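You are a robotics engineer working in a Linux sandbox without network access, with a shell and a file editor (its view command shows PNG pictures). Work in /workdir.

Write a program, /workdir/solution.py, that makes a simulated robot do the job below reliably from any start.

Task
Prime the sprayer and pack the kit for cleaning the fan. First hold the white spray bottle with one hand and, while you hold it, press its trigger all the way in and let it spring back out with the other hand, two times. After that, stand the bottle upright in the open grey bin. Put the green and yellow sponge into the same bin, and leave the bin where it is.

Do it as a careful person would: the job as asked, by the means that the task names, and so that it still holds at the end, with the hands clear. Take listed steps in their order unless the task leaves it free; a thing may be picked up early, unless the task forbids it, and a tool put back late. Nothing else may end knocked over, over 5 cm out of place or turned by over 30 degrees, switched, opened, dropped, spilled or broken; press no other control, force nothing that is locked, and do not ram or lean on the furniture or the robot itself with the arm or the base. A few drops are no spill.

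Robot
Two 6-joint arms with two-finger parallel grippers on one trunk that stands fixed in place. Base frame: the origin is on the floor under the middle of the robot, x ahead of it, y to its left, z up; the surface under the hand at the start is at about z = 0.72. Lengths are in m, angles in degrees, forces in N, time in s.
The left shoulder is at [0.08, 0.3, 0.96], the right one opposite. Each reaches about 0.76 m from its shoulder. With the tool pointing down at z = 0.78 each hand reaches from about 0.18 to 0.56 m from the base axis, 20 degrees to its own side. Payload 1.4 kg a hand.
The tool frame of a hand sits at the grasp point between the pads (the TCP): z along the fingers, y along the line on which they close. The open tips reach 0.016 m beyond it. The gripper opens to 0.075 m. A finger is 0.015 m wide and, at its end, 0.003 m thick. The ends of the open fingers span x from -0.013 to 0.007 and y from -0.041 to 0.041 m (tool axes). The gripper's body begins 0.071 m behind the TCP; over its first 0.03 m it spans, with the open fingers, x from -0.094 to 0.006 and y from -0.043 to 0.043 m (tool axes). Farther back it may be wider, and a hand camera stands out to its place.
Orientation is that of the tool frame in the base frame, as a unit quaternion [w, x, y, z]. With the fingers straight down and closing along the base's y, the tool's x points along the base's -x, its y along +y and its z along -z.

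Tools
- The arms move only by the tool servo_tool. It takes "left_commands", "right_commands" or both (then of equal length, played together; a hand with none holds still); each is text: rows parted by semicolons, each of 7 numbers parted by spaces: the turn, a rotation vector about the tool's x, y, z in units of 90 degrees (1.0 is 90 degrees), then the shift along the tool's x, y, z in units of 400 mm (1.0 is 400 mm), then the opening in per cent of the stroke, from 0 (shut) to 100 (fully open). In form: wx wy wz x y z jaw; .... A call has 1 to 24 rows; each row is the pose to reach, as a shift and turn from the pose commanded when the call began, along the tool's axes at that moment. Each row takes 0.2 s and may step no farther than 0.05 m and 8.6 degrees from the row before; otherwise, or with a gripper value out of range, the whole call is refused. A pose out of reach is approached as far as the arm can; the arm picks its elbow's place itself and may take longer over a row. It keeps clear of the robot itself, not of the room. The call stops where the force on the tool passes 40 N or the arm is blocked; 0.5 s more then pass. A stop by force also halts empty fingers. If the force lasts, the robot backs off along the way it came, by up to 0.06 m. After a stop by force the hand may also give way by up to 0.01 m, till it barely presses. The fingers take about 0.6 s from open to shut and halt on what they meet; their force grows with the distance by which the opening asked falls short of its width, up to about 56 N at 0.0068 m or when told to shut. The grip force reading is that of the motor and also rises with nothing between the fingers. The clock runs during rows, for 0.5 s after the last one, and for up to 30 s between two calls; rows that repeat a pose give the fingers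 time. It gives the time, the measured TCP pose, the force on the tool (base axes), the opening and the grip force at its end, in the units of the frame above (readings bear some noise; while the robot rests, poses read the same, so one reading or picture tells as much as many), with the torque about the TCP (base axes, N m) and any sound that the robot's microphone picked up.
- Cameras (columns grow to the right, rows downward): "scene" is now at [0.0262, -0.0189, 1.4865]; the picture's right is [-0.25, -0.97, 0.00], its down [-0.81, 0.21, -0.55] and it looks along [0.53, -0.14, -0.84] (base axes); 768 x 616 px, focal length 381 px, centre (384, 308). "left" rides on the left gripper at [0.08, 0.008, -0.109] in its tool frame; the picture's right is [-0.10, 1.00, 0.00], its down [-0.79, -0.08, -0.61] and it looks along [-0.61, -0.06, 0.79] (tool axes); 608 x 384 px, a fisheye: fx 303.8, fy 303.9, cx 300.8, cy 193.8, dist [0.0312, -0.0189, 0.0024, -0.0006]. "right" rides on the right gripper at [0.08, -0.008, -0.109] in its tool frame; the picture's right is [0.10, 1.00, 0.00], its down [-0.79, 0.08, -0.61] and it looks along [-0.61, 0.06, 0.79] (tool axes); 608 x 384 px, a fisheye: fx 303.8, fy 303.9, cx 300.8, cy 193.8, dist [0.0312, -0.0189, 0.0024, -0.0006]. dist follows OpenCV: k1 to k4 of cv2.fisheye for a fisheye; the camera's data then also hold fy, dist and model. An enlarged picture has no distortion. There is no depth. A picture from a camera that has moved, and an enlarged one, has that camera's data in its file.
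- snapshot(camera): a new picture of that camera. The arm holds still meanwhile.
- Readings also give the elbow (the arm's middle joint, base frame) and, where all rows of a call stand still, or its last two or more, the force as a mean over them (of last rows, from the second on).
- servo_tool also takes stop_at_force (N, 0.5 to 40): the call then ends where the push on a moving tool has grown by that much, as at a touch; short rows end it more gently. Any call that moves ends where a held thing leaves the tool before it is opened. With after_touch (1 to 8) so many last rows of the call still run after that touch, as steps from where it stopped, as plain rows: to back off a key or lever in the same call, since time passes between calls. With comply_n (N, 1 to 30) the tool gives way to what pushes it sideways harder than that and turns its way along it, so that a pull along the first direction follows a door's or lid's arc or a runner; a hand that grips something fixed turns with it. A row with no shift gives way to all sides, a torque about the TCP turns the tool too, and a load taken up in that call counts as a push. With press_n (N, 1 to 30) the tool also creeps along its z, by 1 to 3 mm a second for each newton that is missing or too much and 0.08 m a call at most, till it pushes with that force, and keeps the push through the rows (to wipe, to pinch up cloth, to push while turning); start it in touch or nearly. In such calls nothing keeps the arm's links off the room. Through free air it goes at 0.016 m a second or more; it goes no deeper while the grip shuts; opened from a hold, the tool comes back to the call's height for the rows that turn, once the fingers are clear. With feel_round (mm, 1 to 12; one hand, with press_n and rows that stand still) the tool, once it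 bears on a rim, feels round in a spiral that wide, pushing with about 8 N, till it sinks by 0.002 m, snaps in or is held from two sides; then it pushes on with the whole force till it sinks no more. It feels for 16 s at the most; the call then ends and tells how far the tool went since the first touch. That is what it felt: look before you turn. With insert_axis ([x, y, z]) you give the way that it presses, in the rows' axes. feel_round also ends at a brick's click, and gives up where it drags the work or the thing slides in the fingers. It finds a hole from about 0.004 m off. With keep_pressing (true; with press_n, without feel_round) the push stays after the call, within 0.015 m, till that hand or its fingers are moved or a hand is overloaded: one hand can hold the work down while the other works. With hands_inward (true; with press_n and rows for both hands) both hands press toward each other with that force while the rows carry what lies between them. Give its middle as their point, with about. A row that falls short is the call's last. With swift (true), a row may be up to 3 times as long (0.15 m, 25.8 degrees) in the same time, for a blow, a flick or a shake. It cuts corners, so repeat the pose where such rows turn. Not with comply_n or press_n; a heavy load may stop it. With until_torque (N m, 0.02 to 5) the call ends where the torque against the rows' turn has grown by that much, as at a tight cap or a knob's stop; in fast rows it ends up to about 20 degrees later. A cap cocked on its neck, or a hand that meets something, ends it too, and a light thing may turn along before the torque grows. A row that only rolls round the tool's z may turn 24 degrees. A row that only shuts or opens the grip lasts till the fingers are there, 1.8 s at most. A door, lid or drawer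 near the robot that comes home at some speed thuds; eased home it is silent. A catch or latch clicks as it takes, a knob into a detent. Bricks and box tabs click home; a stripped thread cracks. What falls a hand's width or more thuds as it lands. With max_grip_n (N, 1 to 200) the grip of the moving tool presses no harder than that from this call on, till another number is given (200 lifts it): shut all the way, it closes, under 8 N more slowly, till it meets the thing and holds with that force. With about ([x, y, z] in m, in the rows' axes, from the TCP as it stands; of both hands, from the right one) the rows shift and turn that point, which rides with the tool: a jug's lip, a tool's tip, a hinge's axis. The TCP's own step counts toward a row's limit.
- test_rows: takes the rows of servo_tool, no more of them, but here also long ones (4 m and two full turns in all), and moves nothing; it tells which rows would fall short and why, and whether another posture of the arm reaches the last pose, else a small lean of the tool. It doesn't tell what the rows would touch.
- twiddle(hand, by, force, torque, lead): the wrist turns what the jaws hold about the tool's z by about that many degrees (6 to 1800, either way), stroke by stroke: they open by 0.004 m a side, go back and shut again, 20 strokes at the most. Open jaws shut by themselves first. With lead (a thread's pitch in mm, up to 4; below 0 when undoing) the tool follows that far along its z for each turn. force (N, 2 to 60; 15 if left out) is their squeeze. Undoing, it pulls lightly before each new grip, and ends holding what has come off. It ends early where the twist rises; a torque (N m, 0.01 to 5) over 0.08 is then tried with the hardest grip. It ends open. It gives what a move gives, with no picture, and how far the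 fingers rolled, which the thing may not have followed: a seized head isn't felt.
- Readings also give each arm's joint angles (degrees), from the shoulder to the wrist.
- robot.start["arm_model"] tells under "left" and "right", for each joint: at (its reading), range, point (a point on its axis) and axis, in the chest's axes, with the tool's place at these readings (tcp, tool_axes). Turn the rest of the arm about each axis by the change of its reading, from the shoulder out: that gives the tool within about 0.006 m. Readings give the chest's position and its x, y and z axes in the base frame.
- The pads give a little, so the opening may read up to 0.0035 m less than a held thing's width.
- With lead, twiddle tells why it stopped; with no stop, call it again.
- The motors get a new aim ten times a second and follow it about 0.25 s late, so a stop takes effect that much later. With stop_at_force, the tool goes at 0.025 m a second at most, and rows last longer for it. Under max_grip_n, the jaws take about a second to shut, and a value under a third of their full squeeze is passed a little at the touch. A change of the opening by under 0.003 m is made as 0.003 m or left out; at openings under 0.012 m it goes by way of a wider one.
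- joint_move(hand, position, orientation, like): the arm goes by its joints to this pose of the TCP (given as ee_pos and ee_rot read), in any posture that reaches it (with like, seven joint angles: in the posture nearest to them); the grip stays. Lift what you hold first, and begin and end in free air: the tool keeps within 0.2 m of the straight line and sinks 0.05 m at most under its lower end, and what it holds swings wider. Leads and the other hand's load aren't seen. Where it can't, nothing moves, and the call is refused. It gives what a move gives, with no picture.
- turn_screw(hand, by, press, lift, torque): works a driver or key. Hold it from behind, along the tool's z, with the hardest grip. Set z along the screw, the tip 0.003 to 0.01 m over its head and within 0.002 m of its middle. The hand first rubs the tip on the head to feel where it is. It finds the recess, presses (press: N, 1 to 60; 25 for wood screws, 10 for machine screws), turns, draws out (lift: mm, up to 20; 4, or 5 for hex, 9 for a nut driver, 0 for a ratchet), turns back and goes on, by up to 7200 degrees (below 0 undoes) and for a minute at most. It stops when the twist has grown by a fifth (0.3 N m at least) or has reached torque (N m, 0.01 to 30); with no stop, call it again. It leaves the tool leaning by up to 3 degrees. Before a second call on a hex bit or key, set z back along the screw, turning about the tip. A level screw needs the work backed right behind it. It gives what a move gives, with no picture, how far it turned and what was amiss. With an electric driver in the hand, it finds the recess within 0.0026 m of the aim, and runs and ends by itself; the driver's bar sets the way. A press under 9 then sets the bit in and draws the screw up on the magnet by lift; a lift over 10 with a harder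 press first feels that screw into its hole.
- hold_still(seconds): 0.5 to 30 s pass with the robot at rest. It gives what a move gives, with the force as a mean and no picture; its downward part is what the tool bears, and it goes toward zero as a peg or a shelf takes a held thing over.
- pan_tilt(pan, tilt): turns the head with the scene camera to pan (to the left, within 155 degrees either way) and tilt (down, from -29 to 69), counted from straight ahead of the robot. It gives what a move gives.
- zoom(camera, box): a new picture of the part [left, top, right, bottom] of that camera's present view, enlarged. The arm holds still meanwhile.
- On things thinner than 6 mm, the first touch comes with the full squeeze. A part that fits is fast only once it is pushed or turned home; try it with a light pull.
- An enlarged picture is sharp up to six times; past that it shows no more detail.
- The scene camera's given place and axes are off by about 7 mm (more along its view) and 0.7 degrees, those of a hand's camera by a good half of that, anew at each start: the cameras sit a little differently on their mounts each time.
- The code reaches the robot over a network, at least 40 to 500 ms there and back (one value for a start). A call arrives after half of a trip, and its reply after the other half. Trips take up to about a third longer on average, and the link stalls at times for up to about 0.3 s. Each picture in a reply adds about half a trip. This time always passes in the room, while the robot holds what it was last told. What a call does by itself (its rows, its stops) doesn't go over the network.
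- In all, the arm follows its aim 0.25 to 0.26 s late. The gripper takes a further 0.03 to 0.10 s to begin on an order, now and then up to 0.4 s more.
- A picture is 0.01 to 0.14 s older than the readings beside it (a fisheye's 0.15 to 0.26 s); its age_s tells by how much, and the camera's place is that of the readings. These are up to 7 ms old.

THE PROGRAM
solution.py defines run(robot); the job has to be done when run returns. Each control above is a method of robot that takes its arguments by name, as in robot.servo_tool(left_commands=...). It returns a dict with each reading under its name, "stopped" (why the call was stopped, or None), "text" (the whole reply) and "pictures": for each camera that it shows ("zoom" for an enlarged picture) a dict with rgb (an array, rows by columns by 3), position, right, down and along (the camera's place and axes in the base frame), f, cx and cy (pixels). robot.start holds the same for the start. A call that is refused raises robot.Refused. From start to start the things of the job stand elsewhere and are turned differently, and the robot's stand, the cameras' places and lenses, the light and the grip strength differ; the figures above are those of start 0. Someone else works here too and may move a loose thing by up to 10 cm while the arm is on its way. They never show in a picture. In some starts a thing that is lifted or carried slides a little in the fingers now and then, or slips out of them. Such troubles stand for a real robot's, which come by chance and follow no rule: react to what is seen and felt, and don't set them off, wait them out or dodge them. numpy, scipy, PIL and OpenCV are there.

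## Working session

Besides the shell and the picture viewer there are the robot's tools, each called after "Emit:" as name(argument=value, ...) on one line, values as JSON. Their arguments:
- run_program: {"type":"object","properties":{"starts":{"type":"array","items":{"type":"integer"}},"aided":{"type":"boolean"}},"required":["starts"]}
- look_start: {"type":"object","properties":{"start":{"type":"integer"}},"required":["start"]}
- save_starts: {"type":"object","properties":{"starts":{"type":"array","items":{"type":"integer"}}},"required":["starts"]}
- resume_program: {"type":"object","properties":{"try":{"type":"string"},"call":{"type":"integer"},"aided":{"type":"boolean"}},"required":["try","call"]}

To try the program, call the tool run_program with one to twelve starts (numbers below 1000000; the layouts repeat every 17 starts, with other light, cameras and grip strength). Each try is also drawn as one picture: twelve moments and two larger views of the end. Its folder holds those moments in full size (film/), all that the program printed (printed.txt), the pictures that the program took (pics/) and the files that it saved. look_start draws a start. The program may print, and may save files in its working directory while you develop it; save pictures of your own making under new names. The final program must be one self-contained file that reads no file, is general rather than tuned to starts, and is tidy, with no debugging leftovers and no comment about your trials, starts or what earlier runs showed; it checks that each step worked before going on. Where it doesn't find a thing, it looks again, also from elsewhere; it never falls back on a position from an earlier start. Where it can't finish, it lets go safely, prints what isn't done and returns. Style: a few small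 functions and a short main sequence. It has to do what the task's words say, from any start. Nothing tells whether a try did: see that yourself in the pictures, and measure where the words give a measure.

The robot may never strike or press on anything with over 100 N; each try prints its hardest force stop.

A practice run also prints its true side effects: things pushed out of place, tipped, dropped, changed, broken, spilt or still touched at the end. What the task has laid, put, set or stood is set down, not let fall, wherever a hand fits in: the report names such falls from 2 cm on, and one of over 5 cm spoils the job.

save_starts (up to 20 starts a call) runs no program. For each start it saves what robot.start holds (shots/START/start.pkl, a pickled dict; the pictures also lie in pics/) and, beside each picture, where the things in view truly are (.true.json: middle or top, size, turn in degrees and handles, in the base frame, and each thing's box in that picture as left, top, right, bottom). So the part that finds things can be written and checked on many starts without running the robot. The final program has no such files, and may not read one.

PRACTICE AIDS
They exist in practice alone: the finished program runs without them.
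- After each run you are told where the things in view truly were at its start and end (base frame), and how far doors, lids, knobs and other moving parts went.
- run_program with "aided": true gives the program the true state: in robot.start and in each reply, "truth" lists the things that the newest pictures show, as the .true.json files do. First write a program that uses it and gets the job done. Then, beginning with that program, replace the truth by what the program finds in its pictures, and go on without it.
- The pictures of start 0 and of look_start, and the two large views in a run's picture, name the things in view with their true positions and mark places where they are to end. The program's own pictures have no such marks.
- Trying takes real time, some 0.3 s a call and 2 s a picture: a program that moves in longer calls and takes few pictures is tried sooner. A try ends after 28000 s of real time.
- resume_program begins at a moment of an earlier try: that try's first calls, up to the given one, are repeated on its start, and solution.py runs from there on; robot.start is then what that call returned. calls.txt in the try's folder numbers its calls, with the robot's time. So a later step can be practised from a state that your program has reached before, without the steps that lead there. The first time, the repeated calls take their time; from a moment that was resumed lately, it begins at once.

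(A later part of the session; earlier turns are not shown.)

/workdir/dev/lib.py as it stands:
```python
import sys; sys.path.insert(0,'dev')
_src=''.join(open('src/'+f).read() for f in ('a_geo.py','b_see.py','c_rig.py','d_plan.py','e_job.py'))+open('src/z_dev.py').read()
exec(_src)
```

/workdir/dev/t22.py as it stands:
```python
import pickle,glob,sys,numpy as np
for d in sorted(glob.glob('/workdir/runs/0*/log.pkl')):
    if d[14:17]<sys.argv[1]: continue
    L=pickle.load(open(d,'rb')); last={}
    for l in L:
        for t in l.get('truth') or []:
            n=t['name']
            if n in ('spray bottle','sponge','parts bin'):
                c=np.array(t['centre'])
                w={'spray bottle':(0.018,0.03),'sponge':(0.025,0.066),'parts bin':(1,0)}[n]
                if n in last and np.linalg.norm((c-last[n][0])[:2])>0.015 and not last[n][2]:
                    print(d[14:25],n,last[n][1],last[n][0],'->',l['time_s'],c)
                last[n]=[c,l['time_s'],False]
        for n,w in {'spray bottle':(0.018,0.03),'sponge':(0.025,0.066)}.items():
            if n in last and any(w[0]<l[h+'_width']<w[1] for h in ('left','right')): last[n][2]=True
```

```bash
cd /workdir && cat src/b_see.py && cat src/z_dev.py build.py dev/primed.py dev/stale.py
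```

```text
# ------------------------------------------------------------------ shapes and colours
# A shape is a list of convex solids (corners in m, share of the thing's colour) or a plane that parts two shapes.

Split = namedtuple('Split', 'axis at low high')
Thing = namedtuple('Thing', 'name shape colour white centre radius yaws size weight')
FULL_PULL = 20


def box(xs, ys, zs):
    return np.array(list(product(xs, ys, zs))) / 1000


def slab(profile, half_width):
    return np.array([(x, y, z) for x, z in profile for y in (-half_width, half_width)]) / 1000


def drum(radius, low, high):
    around = np.linspace(0, 2 * np.pi, 24, endpoint=False)
    return np.array([(radius * np.cos(a), radius * np.sin(a), z) for a in around for z in (low, high)]) / 1000


def back_to_front(shape, eye):
    if not isinstance(shape, Split):
        return shape
    far, near = (shape.low, shape.high) if eye[shape.axis] > shape.at / 1000 else (shape.high, shape.low)
    return back_to_front(far, eye) + back_to_front(near, eye)


def sprayer_shape(pull=0):
    """The bottle's top, with x toward the nozzle and the trigger pulled by so many degrees."""
    blade = [(34, 243.5), (41, 243.5), (48.5, 217.5), (45, 217.5)], [(45, 217.5), (48.5, 217.5), (45, 196), (42.5, 196)]
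    pivot = np.array([0.038, 0, 0.248])
    trigger = [(point(frame(pivot, rot('y', pull)), slab(part, 6.7) - pivot), 1) for part in blade]
    column = Split(2, 204, [(drum(15.5, 190, 204), 0)], [(drum(16.5, 204, 223), 1), (drum(10.5, 223, 236), 1)])
    head = [(slab([(-20, 235.5), (12, 235.5), (45, 246), (45, 270), (-20, 270)], 13.3), 0)]
    tail = [(slab([(-42, 226.5), (-35, 225), (-20, 235.5), (-20, 270), (-29, 263)], 13.3), 0)]
    nozzle = [(box((45, 59.5), (-8.2, 8.2), (251, 264)), 1)]
    return Split(0, -20, tail, Split(2, 240, Split(0, 18, column, trigger), Split(0, 45, head, nozzle)))


def sponge_shape():
    return [(np.vstack([box((-46, 46), (-28, 28), (0, 32)), box((-43, 43), (-31, 31), (0, 32))]), 1)]


def bin_shape():
    walls, opening = box((-115, 115), (-73, 73), (0, 126)), box((-117, 117), (-74, 74), (126,))
    front, label = box((-116,), (-73, 73), (15, 126)), box((-117,), (-48, 48), (30, 56))
    return [(walls, 0.5), (opening, 1), (front, 1), (label, 0)]


def finger_shape():
    sections = [((-4, 7), 3, 16), ((-35, 7), 12, -20), ((-63, 7), 26, -52)]
    return [(np.vstack([box(xs, (side * 37.5, side * (37.5 + thick)), (z,)) for xs, thick, z in sections[k:k + 2]]), 1)
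            for side in (1, -1) for k in (0, 1)]


def whole_bottle_shape():
    body = np.vstack([box((-52, 52), (-31, 31), (0, 150)), box((-20, 20), (-17, 17), (200,))])
    return [(body, 1), (box((-42, 60), (-16, 16), (195, 272)), 1)]


def limb_shape(chain):
    ball = np.vstack([drum(43, -15, 15), drum(25, -38, 38)])
    return [(np.vstack([ball + near, ball + far]), 1) for near, far in zip(chain, chain[1:])]


def teal(r, g, b):
    return ramp(1 - 2 * (r + 0.03) / (g + b + 0.06), 0.12, 0.28) * ramp((b + 0.01) / (g + 0.01), 0.78, 0.87)


def green_or_yellow(r, g, b):
    green = ramp((g - r) / (g + 0.05), 0.07, 0.17) * ramp((g - b) / (g + 0.05), 0.03, 0.07)
    yellow = ramp((g - b) / (g + 0.05), 0.2, 0.34) * ramp(g / (r + 0.01), 0.65, 0.75)
    return np.maximum(green, yellow) * ramp(g, 0.04, 0.09)


def grey(r, g, b):
    bluish = ramp((b - r) / (b + r + 0.05), 0.015, 0.045) * ramp(g, 0.95, 0.85)
    return np.maximum(bluish, ramp(g, 0.5, 0.4) * ramp(b / (r + 0.01), 0.75, 0.85))


def black(r, g, b):
    return ramp(g, 0.7, 0.5) * ramp(r / (g + 0.02), 1.7, 1.3)


BOTTLE = Thing('bottle', sprayer_shape(), teal, 85, np.array([0.015, 0, 0.23]), 0.075, range(0, 360, 15),
               np.array([0.11, 0.058, 0.27]), 8.0)
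SPONGE = Thing('sponge', sponge_shape(), green_or_yellow, 60, np.array([0, 0, 0.015]), 0.08, range(0, 180, 15),
               np.array([0.09, 0.06, 0.032]), 0.0)
BIN = Thing('bin', bin_shape(), grey, 55, np.array([0, 0, 0.08]), 0.2, range(-80, 91, 10),
            np.array([0.235, 0.15, 0.128]), None)
PLATE = Thing('base plate', None, None, None, None, None, None, np.array([0.36, 0.82, 0.86]), None)
FINGERS = Thing('fingers', finger_shape(), black, 50, np.array([0.035, 0, 0.016]), 0.06, None, None, None)


# ------------------------------------------------------------------ vision

def project(picture, points):
    x, y, z = (np.dot(points - np.array(picture['position']), picture[axis]) for axis in ('right', 'down', 'along'))
    scale = 1 / np.maximum(z, 1e-3)
    if picture.get('model') == 'fisheye':
        off = np.hypot(x, y) + 1e-12
        angle = np.arctan2(off, z)
        scale = angle * np.polyval([*picture['dist'][::-1], 1], angle ** 2) / off
    return np.stack([picture['cx'] + picture['f'] * scale * x,
                     picture['cy'] + picture.get('fy', picture['f']) * scale * y], -1)


class View:
    """A square, undistorted cut of a picture, centred on a point."""

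    def __init__(self, picture, centre, radius, n):
        self.eye, self.n = np.array(picture['position']), n
        distance = np.linalg.norm(centre - self.eye)
        self.f = distance * n / 2 / radius
        along = (centre - self.eye) / distance
        right = np.cross(picture['down'], along)
        right /= np.linalg.norm(right)
        self.R = np.c_[right, np.cross(along, right), along]
        grid = np.stack(np.meshgrid(range(n), range(n)), -1)
        source = (project(picture, self.eye + self.rays(grid)) - 0.5).astype(np.float32)
        shrink = np.linalg.norm(source[n // 2, n // 2 + 1] - source[n // 2, n // 2])
        rgb = cv2.GaussianBlur(picture['rgb'].astype(np.float32), (0, 0), np.clip(0.4 * shrink, 0.6, 4))
        self.rgb = cv2.remap(rgb, source, None, cv2.INTER_LINEAR)
        self.valid = ((source >= 0) & (source <= np.array(rgb.shape[1::-1]) - 1)).all(-1).astype(np.float32)

    def rays(self, pixels):
        xy = (np.asarray(pixels) - (self.n - 1) / 2) / self.f
        return np.concatenate([xy, np.ones_like(xy[..., :1])], -1) @ self.R.T

    def at_height(self, pixel, z):
        ray = self.rays(pixel)
        return self.eye + ray * (z - self.eye[2]) / min(ray[2], -0.05)

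    def mask(self, thing):
        """Where the thing's colour shows, judged against the brightest part of the cut."""
        pixels = self.rgb[self.valid > 0]
        if len(pixels) == 0:
            return self.valid
        level = pixels.min(1)
        white = np.median(pixels[level >= np.percentile(level, thing.white)], 0) + 1
        return (thing.colour(*np.moveaxis(self.rgb / white, -1, 0)) * self.valid).astype(np.float32)

    def draw(self, shape, T, outline=False):
        fine = np.zeros((3 * self.n, 3 * self.n), np.uint8)
        for corners, share in back_to_front(shape, point(np.linalg.inv(T), self.eye)):
            p = (point(T, corners) - self.eye) @ self.R
            pixels = 3 * (self.f * p[:, :2] / np.maximum(p[:, 2:], 0.01) + self.n / 2) - 0.5
            hull = cv2.convexHull(np.round(16 * pixels).astype(np.int32))
            cv2.fillConvexPoly(fine, hull, 255 if outline else int(255 * share), shift=4)
        return cv2.resize(fine, (self.n, self.n), interpolation=cv2.INTER_AREA).astype(np.float32) / 255


def blur(image, width):
    return cv2.GaussianBlur(image, (0, 0), width)


def descend(misfit, spread, step):
    """Gauss-Newton on a difference picture, coarse to fine; spread is how far each number may be off."""
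    x, free = np.zeros(len(spread)), np.flatnonzero(spread)
    for width in (5, 2.5, 1):
        def residual(v):
            return np.r_[blur(misfit(v), width).ravel(), v[free] / spread[free]]
        now = residual(x)
        for _ in range(5):
            slopes = np.stack([(residual(x + d) - residual(x - d)) / (2 * d.sum()) for d in np.diag(step)[free]], 1)
            move = np.zeros_like(x)
            move[free] = -np.linalg.solve(slopes.T @ slopes, slopes.T @ now)
            then, trial = min(((residual(x + k * move), x + k * move) for k in (0.4, 1, 2)), key=lambda t: t[0] @ t[0])
            gain = 1 - (then @ then) / (now @ now + 1e-9)
            if gain > 0:
                now, x = then, trial
            if gain < 0.01:
                break
    return x


def match(picture, thing, poses, level):
    """The best of some poses with one centre, slid over the picture (on its level, or across the view)."""
    centre = point(poses[0], thing.centre)
    view = View(picture, centre, 1.7 * thing.radius, 102)
    seen, found = blur(view.mask(thing), 1), []
    for T in poses:
        drawn = blur(view.draw(thing.shape, T), 1)[21:-21, 21:-21]
        miss, _, corner, _ = cv2.minMaxLoc(cv2.matchTemplate(seen, drawn, cv2.TM_SQDIFF))
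        pixel = np.add(corner, 29.5)
        across = view.eye + view.rays(pixel) * np.linalg.norm(centre - view.eye)
        place = view.at_height(pixel, centre[2]) if level else across
        found.append((miss / ((drawn ** 2).sum() + 1), shifted(T, place - centre)))
    return min(found, key=lambda f: f[0])


ON_TABLE = np.array([0.03, 0.03, 0, 0, 0, 15])
FROM_HAND = np.array([0.03, 0.03, 0.03, 1.5, 1.5, 3])
ON_HAND = np.array([0.004, 0.004, 0.004, 0, 0, 0])


def fit(picture, thing, T, spread, screens=()):
    """The pose near T at which the shape covers its colour best, and the overlap from 0 to 1.

    What lies behind the screens (shapes with their poses) is left out.
    """
    view = View(picture, point(T, thing.centre), thing.radius, 120)
    seen = view.mask(thing)
    for shape, pose in screens:
        view.valid *= 1 - view.draw(shape, pose, outline=True)
    seen *= view.valid

    def nudged(x):
        return T @ frame(thing.centre + x[:3], turn(x[3:])) @ frame(-thing.centre)

    step = np.r_[[thing.radius / 80] * 3, 1.5, 1.5, 1.5]
    best = nudged(descend(lambda x: view.draw(thing.shape, nudged(x)) * view.valid - seen, spread, step))
    drawn = view.draw(thing.shape, best)
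    near = cv2.dilate(view.draw(thing.shape, best, outline=True), np.ones((9, 9))) * view.valid
    overlap = (np.minimum(drawn, seen) * near).sum() / ((np.maximum(drawn, seen) * near).sum() + 10)
    SHOWN.append((view, drawn, seen, overlap))  #DEV
    return best, overlap


def search(picture, thing):
    """Likely poses of the thing on the table before the robot, best first."""
    z = TABLE + thing.centre[2]
    wide = View(picture, np.array([0.48, 0.03, z]), 0.6, 400)
    _, _, stats, middles = cv2.connectedComponentsWithStats((wide.mask(thing) > 0.5).astype(np.uint8))
    found = []
    for k in 1 + np.argsort(-stats[1:, cv2.CC_STAT_AREA])[:25]:
        p = wide.at_height(middles[k], z)
        if p[0] > 0.12 and np.hypot(*p[:2]) < 0.9 and stats[k, cv2.CC_STAT_AREA] > (30 * thing.radius) ** 2:
            poses = [frame(p, rot('z', a)) @ frame(-thing.centre) for a in thing.yaws]
            found.append(match(picture, thing, poses, level=True))
    return [T for miss, T in sorted(found, key=lambda f: f[0])[:3] if miss < 0.7]

import pickle, time
np.set_printoptions(precision=3, suppress=True, linewidth=170)
SHOWN, LOG, TRUTH, NOTES, LOOKS = [], [], {}, [], []
NAMES = {'bottle': 'spray bottle', 'bin': 'parts bin', 'sponge': 'sponge'}
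def note(*a):
    NOTES.append(' '.join(str(x) for x in ('%5.1f' % (LOG[-1]['time_s'] if LOG else 0),) + a))
def record(rig, hand):
    LOG.append(dict({k: v for k, v in rig.state.items() if k not in ('pictures',)}, hand=hand, aim=rig.aim[hand], goal=rig.goal[hand], load=rig.load[hand], trim=rig.trim[hand]))
def truth(rig, reply):
    TRUTH.clear(); TRUTH.update({t['name']: t for t in reply.get('truth', [])})
def true_pose(thing, truth=TRUTH):
    t = truth.get(NAMES.get(thing.name))
    if not t: return None
    if thing is BOTTLE:
        R = rot('z', t['yaw'] + 180)
        return frame(np.array(t['centre']) - R @ [0.0055, 0, 0.135], R)
    if thing is BIN: return frame(np.r_[t['centre'][:2], .72], rot('z', t['yaw'] + 90))
    c = np.array(t['corners'])[:, :2]
    e = max([c[1] - c[0], c[2] - c[1]], key=np.linalg.norm)
    return frame(np.array(t['centre']) - [0, 0, 0.016], rot('z', np.degrees(np.arctan2(e[1], e[0]))))
def versus(thing, T):
    t = true_pose(thing)
    if t is None: return ''
    e = wrap(yaw(T) - yaw(t))
    if thing is SPONGE: e = (e + 90) % 180 - 90
    return 'vs truth %s %.0f' % (((point(T, thing.centre) - point(t, thing.centre)) * 1000).round(), e)
def show(rig, hand, tag):
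    g, p = rig.goal[hand], rig.pose(hand)
    note(tag, hand, p[:3, 3], 'err', ((p - g)[:3, 3] * 1000).round(0), 'lead %.0f' % (1000 * np.linalg.norm((rig.aim[hand] - p)[:3, 3])), 'w', rig.state[hand + '_width'], rig.state[hand + '_grasp_force'])
def tell(rig, hand, thing):
    if 'truth' not in rig.robot.start: return
    rig.picture(hand)
    if NAMES[thing.name] not in TRUTH: rig.picture('scene')
    t = TRUTH.get(NAMES[thing.name])
    if t: note('      truth', thing.name, t['centre'], t.get('foot_top_z', t.get('top_z')), 'tilt', t.get('tilt'), 'yaw %.0f' % yaw(true_pose(thing)), 'trig', TRUTH.get('spray bottle trigger', {}).get('now'))
def overlay(view, drawn, seen, score):
    im = cv2.resize(np.clip(255 * (view.rgb / 255) ** 0.7, 0, 255).astype(np.uint8), (240, 240), interpolation=cv2.INTER_CUBIC)
    for m, c in ((seen, (255, 255, 0)), (drawn, (255, 0, 0))):
        m = (cv2.resize(m, (240, 240)) > 0.55).astype(np.uint8)
        im[(m - cv2.erode(m, np.ones((3, 3)))) > 0] = c
    cv2.putText(im, '%.2f' % score, (2, 14), 0, 0.5, (255, 255, 255), 1)
    return im
def sheet(items, name, cols=6):
    ims = [overlay(*s) for s in items]
    ims += [ims[0] * 0] * (-len(ims) % cols)
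    cv2.imwrite(name, np.vstack([np.hstack(ims[k:k + cols]) for k in range(0, len(ims), cols)])[..., ::-1])
_run = run
def run(robot):
    try:
        _run(robot)
    finally:
        open('notes.txt', 'w').write('\n'.join(NOTES) + '\n')
        pickle.dump(LOG, open('log.pkl', 'wb'))
        pickle.dump(LOOKS, open('looks.pkl', 'wb'))
        if SHOWN: sheet(SHOWN, 'fits.png')
import sys, re
parts = ['a_geo.py', 'b_see.py', 'c_rig.py', 'd_plan.py', 'e_job.py']
src = ''.join(open('src/' + f).read() for f in parts)
if len(sys.argv) > 1 and sys.argv[1] == 'final':
    src = ''.join(l for l in src.splitlines(True) if '#DEV' not in l)
else:
    for extra in sys.argv[1:]:
        src += '\n' + open(extra).read()
    src += open('src/z_dev.py').read()
open('solution.py', 'w').write(src)
compile(src, 'solution.py', 'exec')
print(len(src.splitlines()), 'lines')

_init = Rig.__init__
def _primed(self, robot):
    _init(self, robot); self.presses = 2
Rig.__init__ = _primed
_advance, _FAKED = advance, set()
def advance(rig, thing):
    if thing.name not in _FAKED:
        _FAKED.add(thing.name)
        rng = np.random.default_rng(int(rig.robot.start['pictures']['scene']['rgb'].sum()))
        rng.random(7 * len(_FAKED))
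        T = rig.places[thing.name]
        for _ in range(100):
            a, d, w = rng.uniform(0, 2 * np.pi), rng.uniform(0.025, 0.1), rng.uniform(-25, 25) * rng.integers(2)
            F = spun(shifted(T, [d * np.cos(a), d * np.sin(a), 0]), w)
            if 0.31 < F[0, 3] < 0.63 and foot_room(thing, F, others(rig, thing)) > 0.02:
                rig.places[thing.name] = F
                note('FAKE', thing.name, 'really lies', ((T - F)[:2, 3] * 1000).round(), 'off, turned %.0f' % -w)
                break
    return _advance(rig, thing)
```

Emit:
resume_program(try="runs/036_start70", call=109, aided=true)

```text
start 70: the program ran to its end; ended at 243 s after 39 calls; force stops 0; side effects: none; picture: runs/040_start70/film.png
truly, at the start (base frame, m): spray bottle middle [0.37, 0.361, 0.855], turned 100.0 degrees; spray bottle trigger middle [0.377, 0.324, 0.945], turned to -0.0 degrees (shut 0.0, open 20.0); parts bin middle [0.399, -0.14, 0.784], turned -90.0 degrees; sponge middle [0.31, 0.106, 0.736]; pivot nut middle [0.6, 0.221, 0.723], turned -70.0 degrees; pivot bolt middle [0.583, 0.189, 0.725], turned -93.0 degrees; speed knob middle [0.576, 0.15, 0.737], turned -50.0 degrees; swing cord toggle middle [0.661, -0.1, 0.725], turned -98.0 degrees; cross-head screwdriver middle [0.725, -0.044, 0.733], turned 93.0 degrees; mains cord middle [0.7, -0.079, 0.732]; front guard middle [0.793, 0.229, 0.93], turned 18.0 degrees; fan rotor middle [0.815, 0.228, 0.899], turned to 0.0 degrees (shut 0.0, open 360.0)
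truly, at the end (base frame, m): spray bottle middle [0.437, -0.136, 0.86], turned -1.0 degrees; spray bottle trigger middle [0.397, -0.136, 0.949], turned to -0.0 degrees (shut 0.0, open 20.0); parts bin middle [0.399, -0.141, 0.783], turned -89.0 degrees; sponge middle [0.344, -0.137, 0.74]
truly, parts that move: spray bottle trigger turns from 0 (shut) to 20 (open) degrees: -0 at the start, -0 to 20 on the way, -0 at the end; fan rotor turns from 0 (shut) to 360 (open) degrees: 0 at the start, 0 to 0 on the way, 0 at the end
Done: the sprayer is primed and stands in the bin with the sponge.
```

```bash
cd /workdir && cat runs/040_start70/notes.txt
```

```text
185.7 mount left [-4.7 -0.4 -3.8] 0.87
186.9 mount right [-1.7  1.5 -4.6] 0.94
186.9 locate bottle [ 0.445 -0.146] 177 0.76 vs truth [  3. -11.  -6.] -2
186.9 locate sponge [0.316 0.101] 58 0.98 vs truth [ 8. -9.  0.] -0
186.9 locate bin [ 0.405 -0.146] 0 0.82 vs truth [ 5. -6.  0.] 0
186.9 final grip sponge 0.017 pitch 58
196.3 sight right sponge [ -8.  -2. -11.] [0.1 3.  2.3] 0.96 vs truth [ -1. -11. -11.] 2
198.1 mount right [-2.2  1.9 -4.3] 0.94
198.1 sight right sponge [ 1.  1. -1.] [0.5 2.4 0.2] 0.95 vs truth [  1. -10. -12.] 2
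203.4 close right [0.306 0.099 0.733] err [-2. -1.  2.] lead 5 w 0.075 0.0
206.5 shut right [0.309 0.102 0.734] err [1. 2. 3.] lead 4 w 0.0584 3.0
206.5       truth sponge [0.305, 0.112, 0.736] 0.752 tilt None yaw -120 trig -0.0
214.1 carried right [ 0.339 -0.149  0.802] err [ 2. -1.  1.] lead 3 w 0.0552 3.7
214.1       truth sponge [0.339, -0.143, 0.807] 0.825 tilt None yaw 179 trig -0.0
218.4 down right [ 0.34  -0.149  0.734] err [ 3. -1.  4.] lead 5 w 0.0552 4.5
218.4       truth sponge [0.341, -0.143, 0.741] 0.757 tilt None yaw 179 trig -0.0
219.8 eased right [ 0.337 -0.151  0.738] err [ 0. -3. -4.] lead 6 w 0.0552 4.1
219.8       truth sponge [0.338, -0.146, 0.744] 0.761 tilt None yaw 179 trig -0.0
221.6 opened right [ 0.337 -0.152  0.739] err [ 0. -4. -4.] lead 5 w 0.075 0.0
221.6       truth sponge [0.338, -0.146, 0.741] 0.756 tilt None yaw 178 trig -0.0
225.1 risen right [ 0.323 -0.151  0.794] err [-1. -3. -4.] lead 5 w 0.075 0.0
225.1       truth sponge [0.342, -0.14, 0.741] 0.756 tilt None yaw 179 trig -0.0
233.7 open right [ 0.324 -0.151  0.794] err [-1. -3. -3.] lead 5 w 0.075 0.1
233.7       truth sponge [0.344, -0.137, 0.74] 0.756 tilt None yaw 176 trig -0.0
241.3 locate bottle [ 0.446 -0.146] 178 0.78 vs truth [  4. -10.  -5.] -1
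241.3 locate sponge [ 0.359 -0.146] -4 0.87 vs truth [15. -9. -4.] 0
241.3 locate bin [ 0.406 -0.147] 1 0.78 vs truth [ 7. -6.  0.] -0
```

Emit:
resume_program(try="runs/036_start68", call=109, aided=true)

```text
start 68: the program ran to its end; ended at 234 s after 38 calls; force stops 0; side effects: none; picture: runs/041_start68/film.png
truly, at the start (base frame, m): spray bottle middle [0.621, 0.105, 0.855], turned 15.0 degrees; spray bottle trigger middle [0.585, 0.096, 0.945], turned to -0.0 degrees (shut 0.0, open 20.0); parts bin middle [0.549, -0.34, 0.784], turned -90.0 degrees; sponge middle [0.431, -0.112, 0.736]; speed knob middle [0.726, -0.05, 0.737], turned -50.0 degrees
truly, at the end (base frame, m): spray bottle middle [0.592, -0.331, 0.862], turned 179.0 degrees; spray bottle trigger middle [0.622, -0.332, 0.954], turned to -0.0 degrees (shut 0.0, open 20.0); parts bin middle [0.549, -0.34, 0.783], turned -90.0 degrees; sponge middle [0.489, -0.333, 0.741]
truly, parts that move: spray bottle trigger turns from 0 (shut) to 20 (open) degrees: -0 at the start, -0 to 20 on the way, -0 at the end; fan rotor turns from 0 (shut) to 360 (open) degrees: 0 at the start, 0 to 0 on the way, 0 at the end
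Done: the sprayer is primed and stands in the bin with the sponge.
```

```bash
cd /workdir && cat runs/041_start68/notes.txt; python build.py; cat dev/brief.py dev/t21.py dev/t23.py
```

```text
183.2 mount left [-2.5 -0.3  8.7] 0.89
184.2 mount right [-7.4 -3.3 -3.5] 0.93
184.2 locate bottle [ 0.6   -0.329] -2 0.77 vs truth [14.  2. -7.] -1
184.2 locate sponge [ 0.478 -0.099] 165 0.96 vs truth [6. 7. 0.] 1
184.2 locate bin [ 0.558 -0.329] 1 0.76 vs truth [ 9. 11.  0.] 1
184.2 final grip sponge 0.000 pitch 53
192.3 sight right sponge [-6. -2. -3.] [-0.1 -1.8  0.5] 0.98 vs truth [ 0.  5. -3.] 1
194.0 sight right sponge [ 0. -1.  1.] [-0.3 -1.8  0.1] 0.98 vs truth [ 1.  4. -2.] 1
197.0 close right [ 0.476 -0.105  0.746] err [ 3. -3.  4.] lead 6 w 0.075 0.1
200.1 shut right [ 0.478 -0.104  0.747] err [ 5. -2.  5.] lead 7 w 0.0557 3.5
200.1       truth sponge [0.473, -0.105, 0.737] 0.753 tilt None yaw 164 trig -0.0
207.3 carried right [ 0.491 -0.336  0.813] err [-1. -3.  1.] lead 3 w 0.0557 3.3
207.3       truth sponge [0.485, -0.336, 0.802] 0.819 tilt None yaw 179 trig -0.0
212.5 down right [ 0.498 -0.333  0.748] err [ 7. -0.  8.] lead 12 w 0.0558 4.0
212.5       truth sponge [0.493, -0.333, 0.74] 0.756 tilt None yaw 179 trig -0.0
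213.7 eased right [ 0.494 -0.334  0.753] err [ 3. -0. -4.] lead 5 w 0.0557 2.9
213.7       truth sponge [0.489, -0.333, 0.742] 0.759 tilt None yaw 180 trig -0.0
215.3 opened right [ 0.494 -0.334  0.753] err [ 3. -0. -4.] lead 5 w 0.0747 0.0
215.3       truth sponge [0.489, -0.333, 0.741] 0.756 tilt None yaw 180 trig -0.0
218.8 risen right [ 0.481 -0.333  0.807] err [ 5.  0. -5.] lead 6 w 0.0747 0.1
218.8       truth sponge [0.489, -0.333, 0.741] 0.756 tilt None yaw 180 trig -0.0
227.2 open right [ 0.478 -0.333  0.807] err [ 2.  1. -5.] lead 4 w 0.075 0.0
227.2       truth sponge [0.489, -0.333, 0.741] 0.756 tilt None yaw 180 trig -0.0
233.6 locate bottle [ 0.601 -0.329] -2 0.78 vs truth [14.  2. -7.] -1
233.6 locate sponge [ 0.523 -0.336] -9 0.59 vs truth [34. -3. -5.] -9
233.6 locate bin [ 0.558 -0.33 ] 0 0.72 vs truth [ 9. 10.  0.] 0
1138 lines
import sys,re
pat=sys.argv[1]
for d in sys.argv[2:]:
    print('==',d)
    for l in open(d+'/notes.txt'):
        if re.search(pat,l): print(l.rstrip()[:150])
exec(open('/workdir/dev/lib.py').read())
import glob,re
num=lambda s:np.array([float(x) for x in re.findall(r'-?\d+\.?\d*',s)])
br=lambda l:[num(x) for x in re.findall(r'\[([^\]]*)\]',l)]
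rows=[]
for d in sorted(glob.glob('/workdir/runs/0*/notes.txt')):
    if d[14:17]<sys.argv[1]: continue
    N=open(d).read().splitlines()
    # last sponge stow
    idx=[i for i,l in enumerate(N) if 'carried right' in l and i+1<len(N) and 'truth sponge' in N[i+1] and br(l)[0][2]>0.785]
    ib=[i for i,l in enumerate(N) if 'open right' in l and i+1<len(N) and 'truth bottle' in N[i+1]]
    if not idx or not ib: continue
    i=idx[-1]; ib=ib[-1]
    sg=[l for l in N[:i] if 'sight right sponge' in l][-2:]
    shift=br(sg[0])[0]+br(sg[1])[0]
    b=[l for l in N[:i] if 'locate bin' in l][-1]; be=br(b)[1]; binp=br(b)[0]
    e=(np.array(br(N[i+1])[0])-br(N[i])[0])*1000
    lb=[l for l in N[:i] if 'locate bottle' in l][-1]
    sb=(br(N[ib])[0][:2]-br(lb)[0])*1000
    sb0=(br(N[ib-2])[0][:2]-br(lb)[0])*1000
    dn=[k for k in range(i,len(N)) if 'down right' in N[k]][0]
    ideal=-(e[:2]+be[:2])
    bx=(br(lb)[0][0]-binp[0])*1000
    print(d[14:25],'ideal',ideal.round(),'pick',shift,'bottle',sb0.round(),'binerr',be[:2],'| bottle x %.0f'%bx,'down',br(N[dn])[1],'z %.3f'%br(N[dn+1])[0][2], re.findall(r'\] (\S+) tilt',N[dn+1])[0], 'rel',((br(N[dn+1])[0][:2]-binp)*1000+be[:2]).round())
    rows.append(np.r_[ideal,shift[:2],sb0])
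R=np.array(rows)
for n,p in (('pick',R[:,2:4]),('bottle',R[:,4:6]),('mean',(R[:,2:4]+R[:,4:6])/2),('none',0*R[:,:2])):
    r=p-R[:,:2]; print(n,r.mean(0).round(1),r.std(0).round(1),np.abs(r-r.mean(0)).max(0).round())
exec(open('/workdir/dev/lib.py').read())
import glob
rows=[]
for d in sorted(glob.glob('/workdir/runs/0*/log.pkl')):
    if d[14:17]<sys.argv[1]: continue
    L=pickle.load(open(d,'rb')); t={}; bin0=None; first=None
    for l in L:
        for x in l.get('truth') or []: t[x['name']]=x
        if 'parts bin' in t and bin0 is None: bin0=t['parts bin']
        if first is None and 'spray bottle' in t and 'parts bin' in t and l['right_width']>0.07 and abs(t['spray bottle']['centre'][1]-t['parts bin']['centre'][1])<0.06 and t['spray bottle']['centre'][2]<0.87 and l['right_ee_pos'][2]>1.09: first=dict(t)
    if first is None: continue
    s=d[14:25]
    for tt in (first,t):
        b,n=tt['spray bottle'],tt['parts bin']
        R=rot('z',n['yaw']+90); rel=R.T@(np.array(b['centre'])-n['centre'])*1000
        s+=' | rel %4.0f %4.0f z %.3f yaw %4.0f tilt %s'%(rel[0],rel[1],b['centre'][2],b['yaw'],b.get('tilt'))+' bin %s'%((np.array(n['centre'])-bin0['centre'])*1000).round()
    rows.append((first['spray bottle'].get('tilt') or 0,s))
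for _,s in sorted(rows): print(s)
print(t['parts bin']); print(t['spray bottle'])
```

Emit:
run_program(starts=[70,71,76,77,78,79,80,81,82,83,84,85], aided=true)

```text
start 70: the program ran to its end; ended at 267 s after 160 calls; force stops 0; side effects: none; picture: runs/042_start70/film.png
truly, at the start (base frame, m): spray bottle middle [0.37, 0.361, 0.855], turned 100.0 degrees; spray bottle trigger middle [0.377, 0.324, 0.945], turned to -0.0 degrees (shut 0.0, open 20.0); parts bin middle [0.399, -0.14, 0.784], turned -90.0 degrees; sponge middle [0.31, 0.106, 0.736]; pivot nut middle [0.6, 0.221, 0.723], turned -70.0 degrees; pivot bolt middle [0.583, 0.189, 0.725], turned -93.0 degrees; speed knob middle [0.576, 0.15, 0.737], turned -50.0 degrees; swing cord toggle middle [0.661, -0.1, 0.725], turned -98.0 degrees; cross-head screwdriver middle [0.725, -0.044, 0.733], turned 93.0 degrees; mains cord middle [0.7, -0.079, 0.732]; front guard middle [0.793, 0.229, 0.93], turned 18.0 degrees; fan rotor middle [0.815, 0.228, 0.899], turned to 0.0 degrees (shut 0.0, open 360.0)
truly, at the end (base frame, m): spray bottle middle [0.436, -0.135, 0.859], turned -1.0 degrees; spray bottle trigger middle [0.399, -0.135, 0.95], turned to -0.0 degrees (shut 0.0, open 20.0); parts bin middle [0.4, -0.14, 0.783], turned -90.0 degrees; sponge middle [0.338, -0.142, 0.741]
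truly, parts that move: spray bottle trigger turns from 0 (shut) to 20 (open) degrees: -0 at the start, -0 to 20 on the way, -0 at the end; fan rotor turns from 0 (shut) to 360 (open) degrees: 0 at the start, 0 to 0 on the way, 0 at the end; clamp screw turns from 0 (shut) to 1440 (open) degrees: 720 at the start, 720 to 720 on the way, 720 at the end
Done: the sprayer is primed and stands in the bin with the sponge.

start 71: the program ran to its end; ended at 233 s after 122 calls; force stops 0; side effects: none; picture: runs/042_start71/film.png
truly, at the start (base frame, m): spray bottle middle [0.57, 0.006, 0.855], turned -83.0 degrees; spray bottle trigger middle [0.565, 0.043, 0.945], turned to -0.0 degrees (shut 0.0, open 20.0); parts bin middle [0.549, -0.34, 0.784], turned -90.0 degrees; sponge middle [0.471, -0.113, 0.736]; speed knob middle [0.726, -0.05, 0.737], turned -50.0 degrees
truly, at the end (base frame, m): spray bottle middle [0.589, -0.354, 0.859], turned -179.0 degrees; spray bottle trigger middle [0.626, -0.353, 0.949], turned to -0.0 degrees (shut 0.0, open 20.0); parts bin middle [0.551, -0.341, 0.783], turned -91.0 degrees; sponge middle [0.487, -0.343, 0.741]
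truly, parts that move: spray bottle trigger turns from 0 (shut) to 20 (open) degrees: -0 at the start, -0 to 20 on the way, -0 at the end; fan rotor turns from 0 (shut) to 360 (open) degrees: 0 at the start, 0 to 0 on the way, 0 at the end; light switch rocker turns from -7 (shut) to 7 (open) degrees: 7 at the start, 7 to 7 on the way, 7 at the end; clamp screw turns from 0 (shut) to 1440 (open) degrees: 720 at the start, 720 to 720 on the way, 720 at the end
Done: the sprayer is primed and stands in the bin with the sponge.

start 76: the program ran to its end; ended at 484 s after 276 calls; force stops 0; side effects: none; picture: runs/042_start76/film.png
truly, at the start (base frame, m): spray bottle middle [0.511, 0.343, 0.855], turned 68.0 degrees; spray bottle trigger middle [0.497, 0.309, 0.945], turned to -0.0 degrees (shut 0.0, open 20.0); parts bin middle [0.449, -0.19, 0.784], turned -90.0 degrees; sponge middle [0.352, 0.034, 0.736]; swing cord toggle middle [0.711, -0.15, 0.725], turned -98.0 degrees; pivot bolt middle [0.633, 0.139, 0.725], turned -93.0 degrees; pivot nut middle [0.65, 0.171, 0.723], turned -70.0 degrees; speed knob middle [0.626, 0.1, 0.737], turned -50.0 degrees; cross-head screwdriver middle [0.775, -0.094, 0.733], turned 93.0 degrees; mains cord middle [0.75, -0.129, 0.732]
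truly, at the end (base frame, m): spray bottle middle [0.488, -0.2, 0.859], turned 0.0 degrees; spray bottle trigger middle [0.452, -0.199, 0.949], turned to -0.0 degrees (shut 0.0, open 20.0); parts bin middle [0.45, -0.19, 0.783], turned -90.0 degrees; sponge middle [0.39, -0.195, 0.74]
truly, parts that move: spray bottle trigger turns from 0 (shut) to 20 (open) degrees: -0 at the start, -0 to 20 on the way, -0 at the end; fan rotor turns from 0 (shut) to 360 (open) degrees: 0 at the start, 0 to 0 on the way, 0 at the end; clamp screw turns from 0 (shut) to 1440 (open) degrees: 720 at the start, 720 to 720 on the way, 720 at the end
Done: the sprayer is primed and stands in the bin with the sponge.

start 77: the program ran to its end; ended at 309 s after 178 calls; force stops 0; side effects: none; picture: runs/042_start77/film.png
truly, at the start (base frame, m): spray bottle middle [0.382, 0.317, 0.855], turned -71.0 degrees; spray bottle trigger middle [0.37, 0.352, 0.945], turned to -0.0 degrees (shut 0.0, open 20.0); parts bin middle [0.449, -0.14, 0.784], turned -90.0 degrees; sponge middle [0.37, 0.018, 0.736]; pivot nut middle [0.65, 0.221, 0.723], turned -70.0 degrees; pivot bolt middle [0.633, 0.189, 0.725], turned -93.0 degrees; speed knob middle [0.626, 0.15, 0.737], turned -50.0 degrees; front guard middle [0.843, 0.229, 0.93], turned 18.0 degrees; fan rotor middle [0.865, 0.228, 0.899], turned to 0.0 degrees (shut 0.0, open 360.0); cross-head screwdriver middle [0.775, -0.044, 0.733], turned 93.0 degrees
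truly, at the end (base frame, m): spray bottle middle [0.485, -0.144, 0.86], turned 0.0 degrees; spray bottle trigger middle [0.448, -0.145, 0.95], turned to -0.0 degrees (shut 0.0, open 20.0); parts bin middle [0.449, -0.14, 0.783], turned -90.0 degrees; sponge middle [0.387, -0.133, 0.741]
truly, parts that move: spray bottle trigger turns from 0 (shut) to 20 (open) degrees: -0 at the start, -0 to 20 on the way, -0 at the end; fan rotor turns from 0 (shut) to 360 (open) degrees: 0 at the start, 0 to 0 on the way, 0 at the end
Done: the sprayer is primed and stands in the bin with the sponge.

start 78: the program ran to its end; ended at 255 s after 142 calls; force stops 0; side effects: none; picture: runs/042_start78/film.png
truly, at the start (base frame, m): spray bottle middle [0.49, 0.332, 0.855], turned 47.0 degrees; spray bottle trigger middle [0.465, 0.305, 0.945], turned to -0.0 degrees (shut 0.0, open 20.0); parts bin middle [0.549, -0.19, 0.784], turned -90.0 degrees; sponge middle [0.491, 0.002, 0.736]
truly, at the end (base frame, m): spray bottle middle [0.585, -0.2, 0.86], turned -1.0 degrees; spray bottle trigger middle [0.548, -0.201, 0.95], turned to -0.0 degrees (shut 0.0, open 20.0); parts bin middle [0.55, -0.19, 0.783], turned -90.0 degrees; sponge middle [0.486, -0.197, 0.741]
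truly, parts that move: spray bottle trigger turns from 0 (shut) to 20 (open) degrees: -0 at the start, -0 to 20 on the way, -0 at the end; fan rotor turns from 0 (shut) to 360 (open) degrees: 0 at the start, 0 to 0 on the way, 0 at the end
Done: the sprayer is primed and stands in the bin with the sponge.

start 79: the program ran to its end; ended at 222 s after 114 calls; force stops 0; side effects: none; picture: runs/042_start79/film.png
truly, at the start (base frame, m): spray bottle middle [0.59, 0.284, 0.855], turned 135.0 degrees; spray bottle trigger middle [0.616, 0.259, 0.945], turned to -0.0 degrees (shut 0.0, open 20.0); parts bin middle [0.499, -0.24, 0.784], turned -90.0 degrees; sponge middle [0.457, -0.015, 0.736]; pivot nut middle [0.7, 0.121, 0.723], turned -70.0 degrees; pivot bolt middle [0.683, 0.089, 0.725], turned -93.0 degrees; swing cord toggle middle [0.761, -0.2, 0.725], turned -98.0 degrees; speed knob middle [0.676, 0.05, 0.737], turned -50.0 degrees; cross-head screwdriver middle [0.825, -0.144, 0.733], turned 93.0 degrees; mains cord middle [0.8, -0.179, 0.732]
truly, at the end (base frame, m): spray bottle middle [0.544, -0.244, 0.859], turned -179.0 degrees; spray bottle trigger middle [0.581, -0.244, 0.949], turned to -0.0 degrees (shut 0.0, open 20.0); parts bin middle [0.5, -0.243, 0.782], turned -89.0 degrees; sponge middle [0.437, -0.252, 0.74]
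truly, parts that move: spray bottle trigger turns from 0 (shut) to 20 (open) degrees: -0 at the start, -0 to 20 on the way, -0 at the end; fan rotor turns from 0 (shut) to 360 (open) degrees: 0 at the start, 0 to 0 on the way, 0 at the end; clamp screw turns from 0 (shut) to 1440 (open) degrees: 720 at the start, 720 to 720 on the way, 720 at the end
Done: the sprayer is primed and stands in the bin with the sponge.

start 80: the program ran to its end; ended at 257 s after 143 calls; force stops 0; side effects: none; picture: runs/042_start80/film.png
truly, at the start (base frame, m): spray bottle middle [0.489, 0.132, 0.855], turned -107.0 degrees; spray bottle trigger middle [0.499, 0.168, 0.945], turned to -0.0 degrees (shut 0.0, open 20.0); parts bin middle [0.499, -0.24, 0.784], turned -90.0 degrees; sponge middle [0.42, -0.036, 0.736]; pivot nut middle [0.7, 0.121, 0.723], turned -70.0 degrees; pivot bolt middle [0.683, 0.089, 0.725], turned -93.0 degrees; speed knob middle [0.676, 0.05, 0.737], turned -50.0 degrees; cross-head screwdriver middle [0.825, -0.144, 0.733], turned 93.0 degrees; mains cord middle [0.8, -0.179, 0.732]
truly, at the end (base frame, m): spray bottle middle [0.542, -0.237, 0.859], turned 180.0 degrees; spray bottle trigger middle [0.578, -0.237, 0.949], turned to -0.0 degrees (shut 0.0, open 20.0); parts bin middle [0.499, -0.24, 0.782], turned -90.0 degrees; sponge middle [0.438, -0.233, 0.74]
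truly, parts that move: spray bottle trigger turns from 0 (shut) to 20 (open) degrees: -0 at the start, -0 to 20 on the way, -0 at the end; fan rotor turns from 0 (shut) to 360 (open) degrees: 0 at the start, 0 to 0 on the way, 0 at the end
Done: the sprayer is primed and stands in the bin with the sponge.

start 81: the program ran to its end; ended at 238 s after 142 calls; force stops 0; side effects: none; picture: runs/042_start81/film.png
truly, at the start (base frame, m): spray bottle middle [0.412, 0.256, 0.855], turned 132.0 degrees; spray bottle trigger middle [0.436, 0.229, 0.945], turned to -0.0 degrees (shut 0.0, open 20.0); parts bin middle [0.449, -0.29, 0.784], turned -90.0 degrees; sponge middle [0.334, -0.118, 0.736]; pivot nut middle [0.65, 0.071, 0.723], turned -70.0 degrees; pivot bolt middle [0.633, 0.039, 0.725], turned -93.0 degrees; speed knob middle [0.626, 0.0, 0.737], turned -50.0 degrees; cross-head screwdriver middle [0.775, -0.194, 0.733], turned 93.0 degrees; mains cord middle [0.75, -0.229, 0.732]; front guard middle [0.843, 0.079, 0.93], turned 18.0 degrees; fan rotor middle [0.865, 0.078, 0.899], turned to 0.0 degrees (shut 0.0, open 360.0)
truly, at the end (base frame, m): spray bottle middle [0.485, -0.265, 0.859], turned -176.0 degrees; spray bottle trigger middle [0.522, -0.263, 0.949], turned to -0.0 degrees (shut 0.0, open 20.0); parts bin middle [0.446, -0.281, 0.783], turned -88.0 degrees; sponge middle [0.382, -0.272, 0.74]
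truly, parts that move: spray bottle trigger turns from 0 (shut) to 20 (open) degrees: -0 at the start, -0 to 20 on the way, -0 at the end; fan rotor turns from 0 (shut) to 360 (open) degrees: 0 at the start, 0 to 0 on the way, 0 at the end; swivel neck turns from -40 (shut) to 40 (open) degrees: -24.6 at the start, -24.6 to -24.6 on the way, -24.6 at the end
Done: the sprayer is primed and stands in the bin with the sponge.

start 82: the program ran to its end; ended at 236 s after 145 calls; force stops 0; side effects: none; picture: runs/042_start82/film.png
truly, at the start (base frame, m): spray bottle middle [0.464, 0.108, 0.855], turned 46.0 degrees; spray bottle trigger middle [0.439, 0.082, 0.945], turned to -0.0 degrees (shut 0.0, open 20.0); parts bin middle [0.449, -0.24, 0.784], turned -90.0 degrees; sponge middle [0.318, -0.081, 0.736]; pivot nut middle [0.65, 0.121, 0.723], turned -70.0 degrees; pivot bolt middle [0.633, 0.089, 0.725], turned -93.0 degrees; speed knob middle [0.626, 0.05, 0.737], turned -50.0 degrees; cross-head screwdriver middle [0.775, -0.144, 0.733], turned 93.0 degrees; mains cord middle [0.75, -0.179, 0.732]
truly, at the end (base frame, m): spray bottle middle [0.49, -0.217, 0.862], turned 179.0 degrees; spray bottle trigger middle [0.522, -0.218, 0.954], turned to -0.0 degrees (shut 0.0, open 20.0); parts bin middle [0.449, -0.239, 0.783], turned -90.0 degrees; sponge middle [0.386, -0.229, 0.741]
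truly, parts that move: spray bottle trigger turns from 0 (shut) to 20 (open) degrees: -0 at the start, -0 to 20 on the way, -0 at the end; fan rotor turns from 0 (shut) to 360 (open) degrees: 0 at the start, 0 to 0 on the way, 0 at the end; clamp screw turns from 0 (shut) to 1440 (open) degrees: 720 at the start, 720 to 720 on the way, 720 at the end; swivel neck turns from -40 (shut) to 40 (open) degrees: -24.6 at the start, -24.6 to -24.6 on the way, -24.6 at the end
Done: the sprayer is primed and stands in the bin with the sponge.

start 83: the program ran to its end; ended at 206 s after 125 calls; force stops 0; side effects: none; picture: runs/042_start83/film.png
truly, at the start (base frame, m): spray bottle middle [0.47, 0.154, 0.855], turned 8.0 degrees; spray bottle trigger middle [0.433, 0.148, 0.945], turned to -0.0 degrees (shut 0.0, open 20.0); parts bin middle [0.449, -0.24, 0.784], turned -90.0 degrees; sponge middle [0.469, -0.042, 0.736]; pivot nut middle [0.65, 0.121, 0.723], turned -70.0 degrees; pivot bolt middle [0.633, 0.089, 0.725], turned -93.0 degrees; swing cord toggle middle [0.711, -0.2, 0.725], turned -98.0 degrees; speed knob middle [0.626, 0.05, 0.737], turned -50.0 degrees; cross-head screwdriver middle [0.775, -0.144, 0.733], turned 93.0 degrees; mains cord middle [0.75, -0.179, 0.732]
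truly, at the end (base frame, m): spray bottle middle [0.482, -0.239, 0.859], turned 2.0 degrees; spray bottle trigger middle [0.445, -0.24, 0.949], turned to -0.0 degrees (shut 0.0, open 20.0); parts bin middle [0.448, -0.238, 0.782], turned -89.0 degrees; sponge middle [0.384, -0.232, 0.74]
truly, parts that move: spray bottle trigger turns from 0 (shut) to 20 (open) degrees: -0 at the start, -0 to 20 on the way, -0 at the end; fan rotor turns from 0 (shut) to 360 (open) degrees: 0 at the start, 0 to 0 on the way, 0 at the end
Done: the sprayer is primed and stands in the bin with the sponge.

start 84: the program ran to its end; ended at 246 s after 145 calls; force stops 0; side effects: none; picture: runs/042_start84/film.png
truly, at the start (base frame, m): spray bottle middle [0.534, 0.121, 0.855], turned -134.0 degrees; spray bottle trigger middle [0.559, 0.147, 0.945], turned to -0.0 degrees (shut 0.0, open 20.0); parts bin middle [0.449, -0.29, 0.784], turned -90.0 degrees; sponge middle [0.375, 0.022, 0.736]; cross-head screwdriver middle [0.775, -0.194, 0.733], turned 93.0 degrees; pivot nut middle [0.65, 0.071, 0.723], turned -70.0 degrees; pivot bolt middle [0.633, 0.039, 0.725], turned -93.0 degrees; mains cord middle [0.75, -0.229, 0.732]; speed knob middle [0.626, 0.0, 0.737], turned -50.0 degrees
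truly, at the end (base frame, m): spray bottle middle [0.492, -0.289, 0.861], turned 177.0 degrees; spray bottle trigger middle [0.526, -0.292, 0.952], turned to -0.0 degrees (shut 0.0, open 20.0); parts bin middle [0.45, -0.29, 0.783], turned -90.0 degrees; sponge middle [0.391, -0.29, 0.741]
truly, parts that move: spray bottle trigger turns from 0 (shut) to 20 (open) degrees: -0 at the start, -0 to 20 on the way, -0 at the end; fan rotor turns from 0 (shut) to 360 (open) degrees: 0 at the start, 0 to 0 on the way, 0 at the end; clamp screw turns from 0 (shut) to 1440 (open) degrees: 720 at the start, 720 to 720 on the way, 720 at the end
Done: the sprayer is primed and stands in the bin with the sponge.

start 85: the program ran to its end; ended at 284 s after 153 calls; force stops 0; side effects: none; picture: runs/042_start85/film.png
truly, at the start (base frame, m): spray bottle middle [0.621, 0.105, 0.855], turned 15.0 degrees; spray bottle trigger middle [0.585, 0.096, 0.945], turned to -0.0 degrees (shut 0.0, open 20.0); parts bin middle [0.549, -0.34, 0.784], turned -90.0 degrees; sponge middle [0.431, -0.112, 0.736]; speed knob middle [0.726, -0.05, 0.737], turned -50.0 degrees
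truly, at the end (base frame, m): spray bottle middle [0.584, -0.333, 0.86], turned 177.0 degrees; spray bottle trigger middle [0.62, -0.335, 0.95], turned to -0.0 degrees (shut 0.0, open 20.0); parts bin middle [0.549, -0.339, 0.783], turned -90.0 degrees; sponge middle [0.483, -0.333, 0.746]
truly, parts that move: spray bottle trigger turns from 0 (shut) to 20 (open) degrees: -0 at the start, -0 to 20 on the way, -0 at the end; fan rotor turns from 0 (shut) to 360 (open) degrees: 0 at the start, 0 to 0 on the way, 0 at the end; light switch rocker turns from -7 (shut) to 7 (open) degrees: 7 at the start, 7 to 7 on the way, 7 at the end; clamp screw turns from 0 (shut) to 1440 (open) degrees: 720 at the start, 720 to 720 on the way, 720 at the end
Done: the sprayer is primed and stands in the bin with the sponge.
```

```bash
cd /workdir; python dev/brief.py 'TROUBLE|STOP|RESYNC|CLING' runs/042_*; python dev/t23.py 042 | head -14; python dev/t22.py 042 | head -30
```

```text
== runs/042_start70
 68.1 STOP right stopped in row 13 (right hand): the held thing left the tool; the commanded pose is now the measured one
 68.1 TROUBLE stopped in row 13 (right hand): the held thing left the tool; the commanded pose is now the measured one
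== runs/042_start71
 66.7 TROUBLE the bottle may have been moved
== runs/042_start76
 77.4 STOP right stopped in row 9 (right hand): the held thing left the tool; the commanded pose is now the measured one
 77.4 TROUBLE stopped in row 9 (right hand): the held thing left the tool; the commanded pose is now the measured one
109.6 STOP right stopped in row 10 (right hand): the held thing left the tool; the commanded pose is now the measured one
109.6 TROUBLE stopped in row 10 (right hand): the held thing left the tool; the commanded pose is now the measured one
143.1 STOP right stopped in row 11 (right hand): the held thing left the tool; the commanded pose is now the measured one
143.1 TROUBLE stopped in row 11 (right hand): the held thing left the tool; the commanded pose is now the measured one
218.5 STOP right stopped in row 11 (right hand): the held thing left the tool; the commanded pose is now the measured one
218.5 TROUBLE stopped in row 11 (right hand): the held thing left the tool; the commanded pose is now the measured one
246.9 STOP right stopped in row 10 (right hand): the held thing left the tool; the commanded pose is now the measured one
246.9 TROUBLE stopped in row 10 (right hand): the held thing left the tool; the commanded pose is now the measured one
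276.2 STOP right stopped in row 10 (right hand): the held thing left the tool; the commanded pose is now the measured one
276.2 TROUBLE stopped in row 10 (right hand): the held thing left the tool; the commanded pose is now the measured one
== runs/042_start77
 23.2 TROUBLE the bottle may have been moved
 88.3 TROUBLE the right arm cannot go that way
== runs/042_start78
== runs/042_start79
== runs/042_start80
== runs/042_start81
== runs/042_start82
== runs/042_start83
 23.1 TROUBLE the bottle may have been moved
== runs/042_start84
== runs/042_start85
 64.8 TROUBLE the bottle may have been moved
042_start70 | rel   36    5 z 0.859 yaw   -1 tilt 0 bin [ 1.  0. -1.] | rel   36    5 z 0.859 yaw   -1 tilt 0 bin [ 1.  0. -1.]
042_start81 | rel   42    8 z 0.859 yaw  180 tilt 0 bin [ 1.  0. -1.] | rel   40   15 z 0.859 yaw -176 tilt 0 bin [-3.  9. -1.]
042_start71 | rel   38  -13 z 0.860 yaw -178 tilt 1 bin [ 1.  0. -1.] | rel   38  -12 z 0.859 yaw -179 tilt 0 bin [ 2. -1. -1.]
042_start76 | rel   38  -11 z 0.859 yaw    0 tilt 1 bin [ 1.  0. -1.] | rel   38  -10 z 0.859 yaw    0 tilt 0 bin [ 1.  0. -1.]
042_start77 | rel   22   -4 z 0.860 yaw    2 tilt 1 bin [ 0.  0. -1.] | rel   36   -4 z 0.860 yaw    0 tilt 1 bin [ 0.  0. -1.]
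042_start78 | rel   34  -10 z 0.860 yaw   -1 tilt 1 bin [ 1.  0. -1.] | rel   35  -10 z 0.860 yaw   -1 tilt 1 bin [ 1.  0. -1.]
042_start79 | rel   39   -4 z 0.860 yaw  179 tilt 1 bin [ 1.  0. -1.] | rel   44   -2 z 0.859 yaw -179 tilt 0 bin [ 1. -3. -2.]
042_start80 | rel   43    2 z 0.860 yaw  179 tilt 1 bin [ 1.  0. -1.] | rel   43    3 z 0.859 yaw  180 tilt 0 bin [ 0.  0. -2.]
042_start83 | rel   22   -1 z 0.860 yaw    1 tilt 1 bin [ 1.  0. -1.] | rel   34   -2 z 0.859 yaw    2 tilt 0 bin [-1.  2. -2.]
042_start85 | rel   33    6 z 0.860 yaw  178 tilt 1 bin [ 1.  0. -1.] | rel   35    6 z 0.860 yaw  177 tilt 0 bin [ 0.  1. -1.]
042_start84 | rel   43    1 z 0.861 yaw  177 tilt 2 bin [ 0.  0. -1.] | rel   42    1 z 0.861 yaw  177 tilt 2 bin [ 1.  0. -1.]
042_start82 | rel   41   22 z 0.862 yaw  179 tilt 3 bin [ 1.  0. -1.] | rel   41   22 z 0.862 yaw  179 tilt 3 bin [ 0.  1. -1.]
{'name': 'parts bin', 'centre': [0.549, -0.339, 0.783], 'size': [0.15, 0.235, 0.125], 'yaw': -90.0, 'tilt': 0, 'foot_top_z': [0.72, 0.846], 'handles': [[0.434, -0.339, 0.785]]}
{'name': 'spray bottle', 'centre': [0.584, -0.333, 0.86], 'size': [0.111, 0.058, 0.27], 'yaw': 177.0, 'tilt': 0, 'foot_top_z': [0.725, 0.995]}
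```

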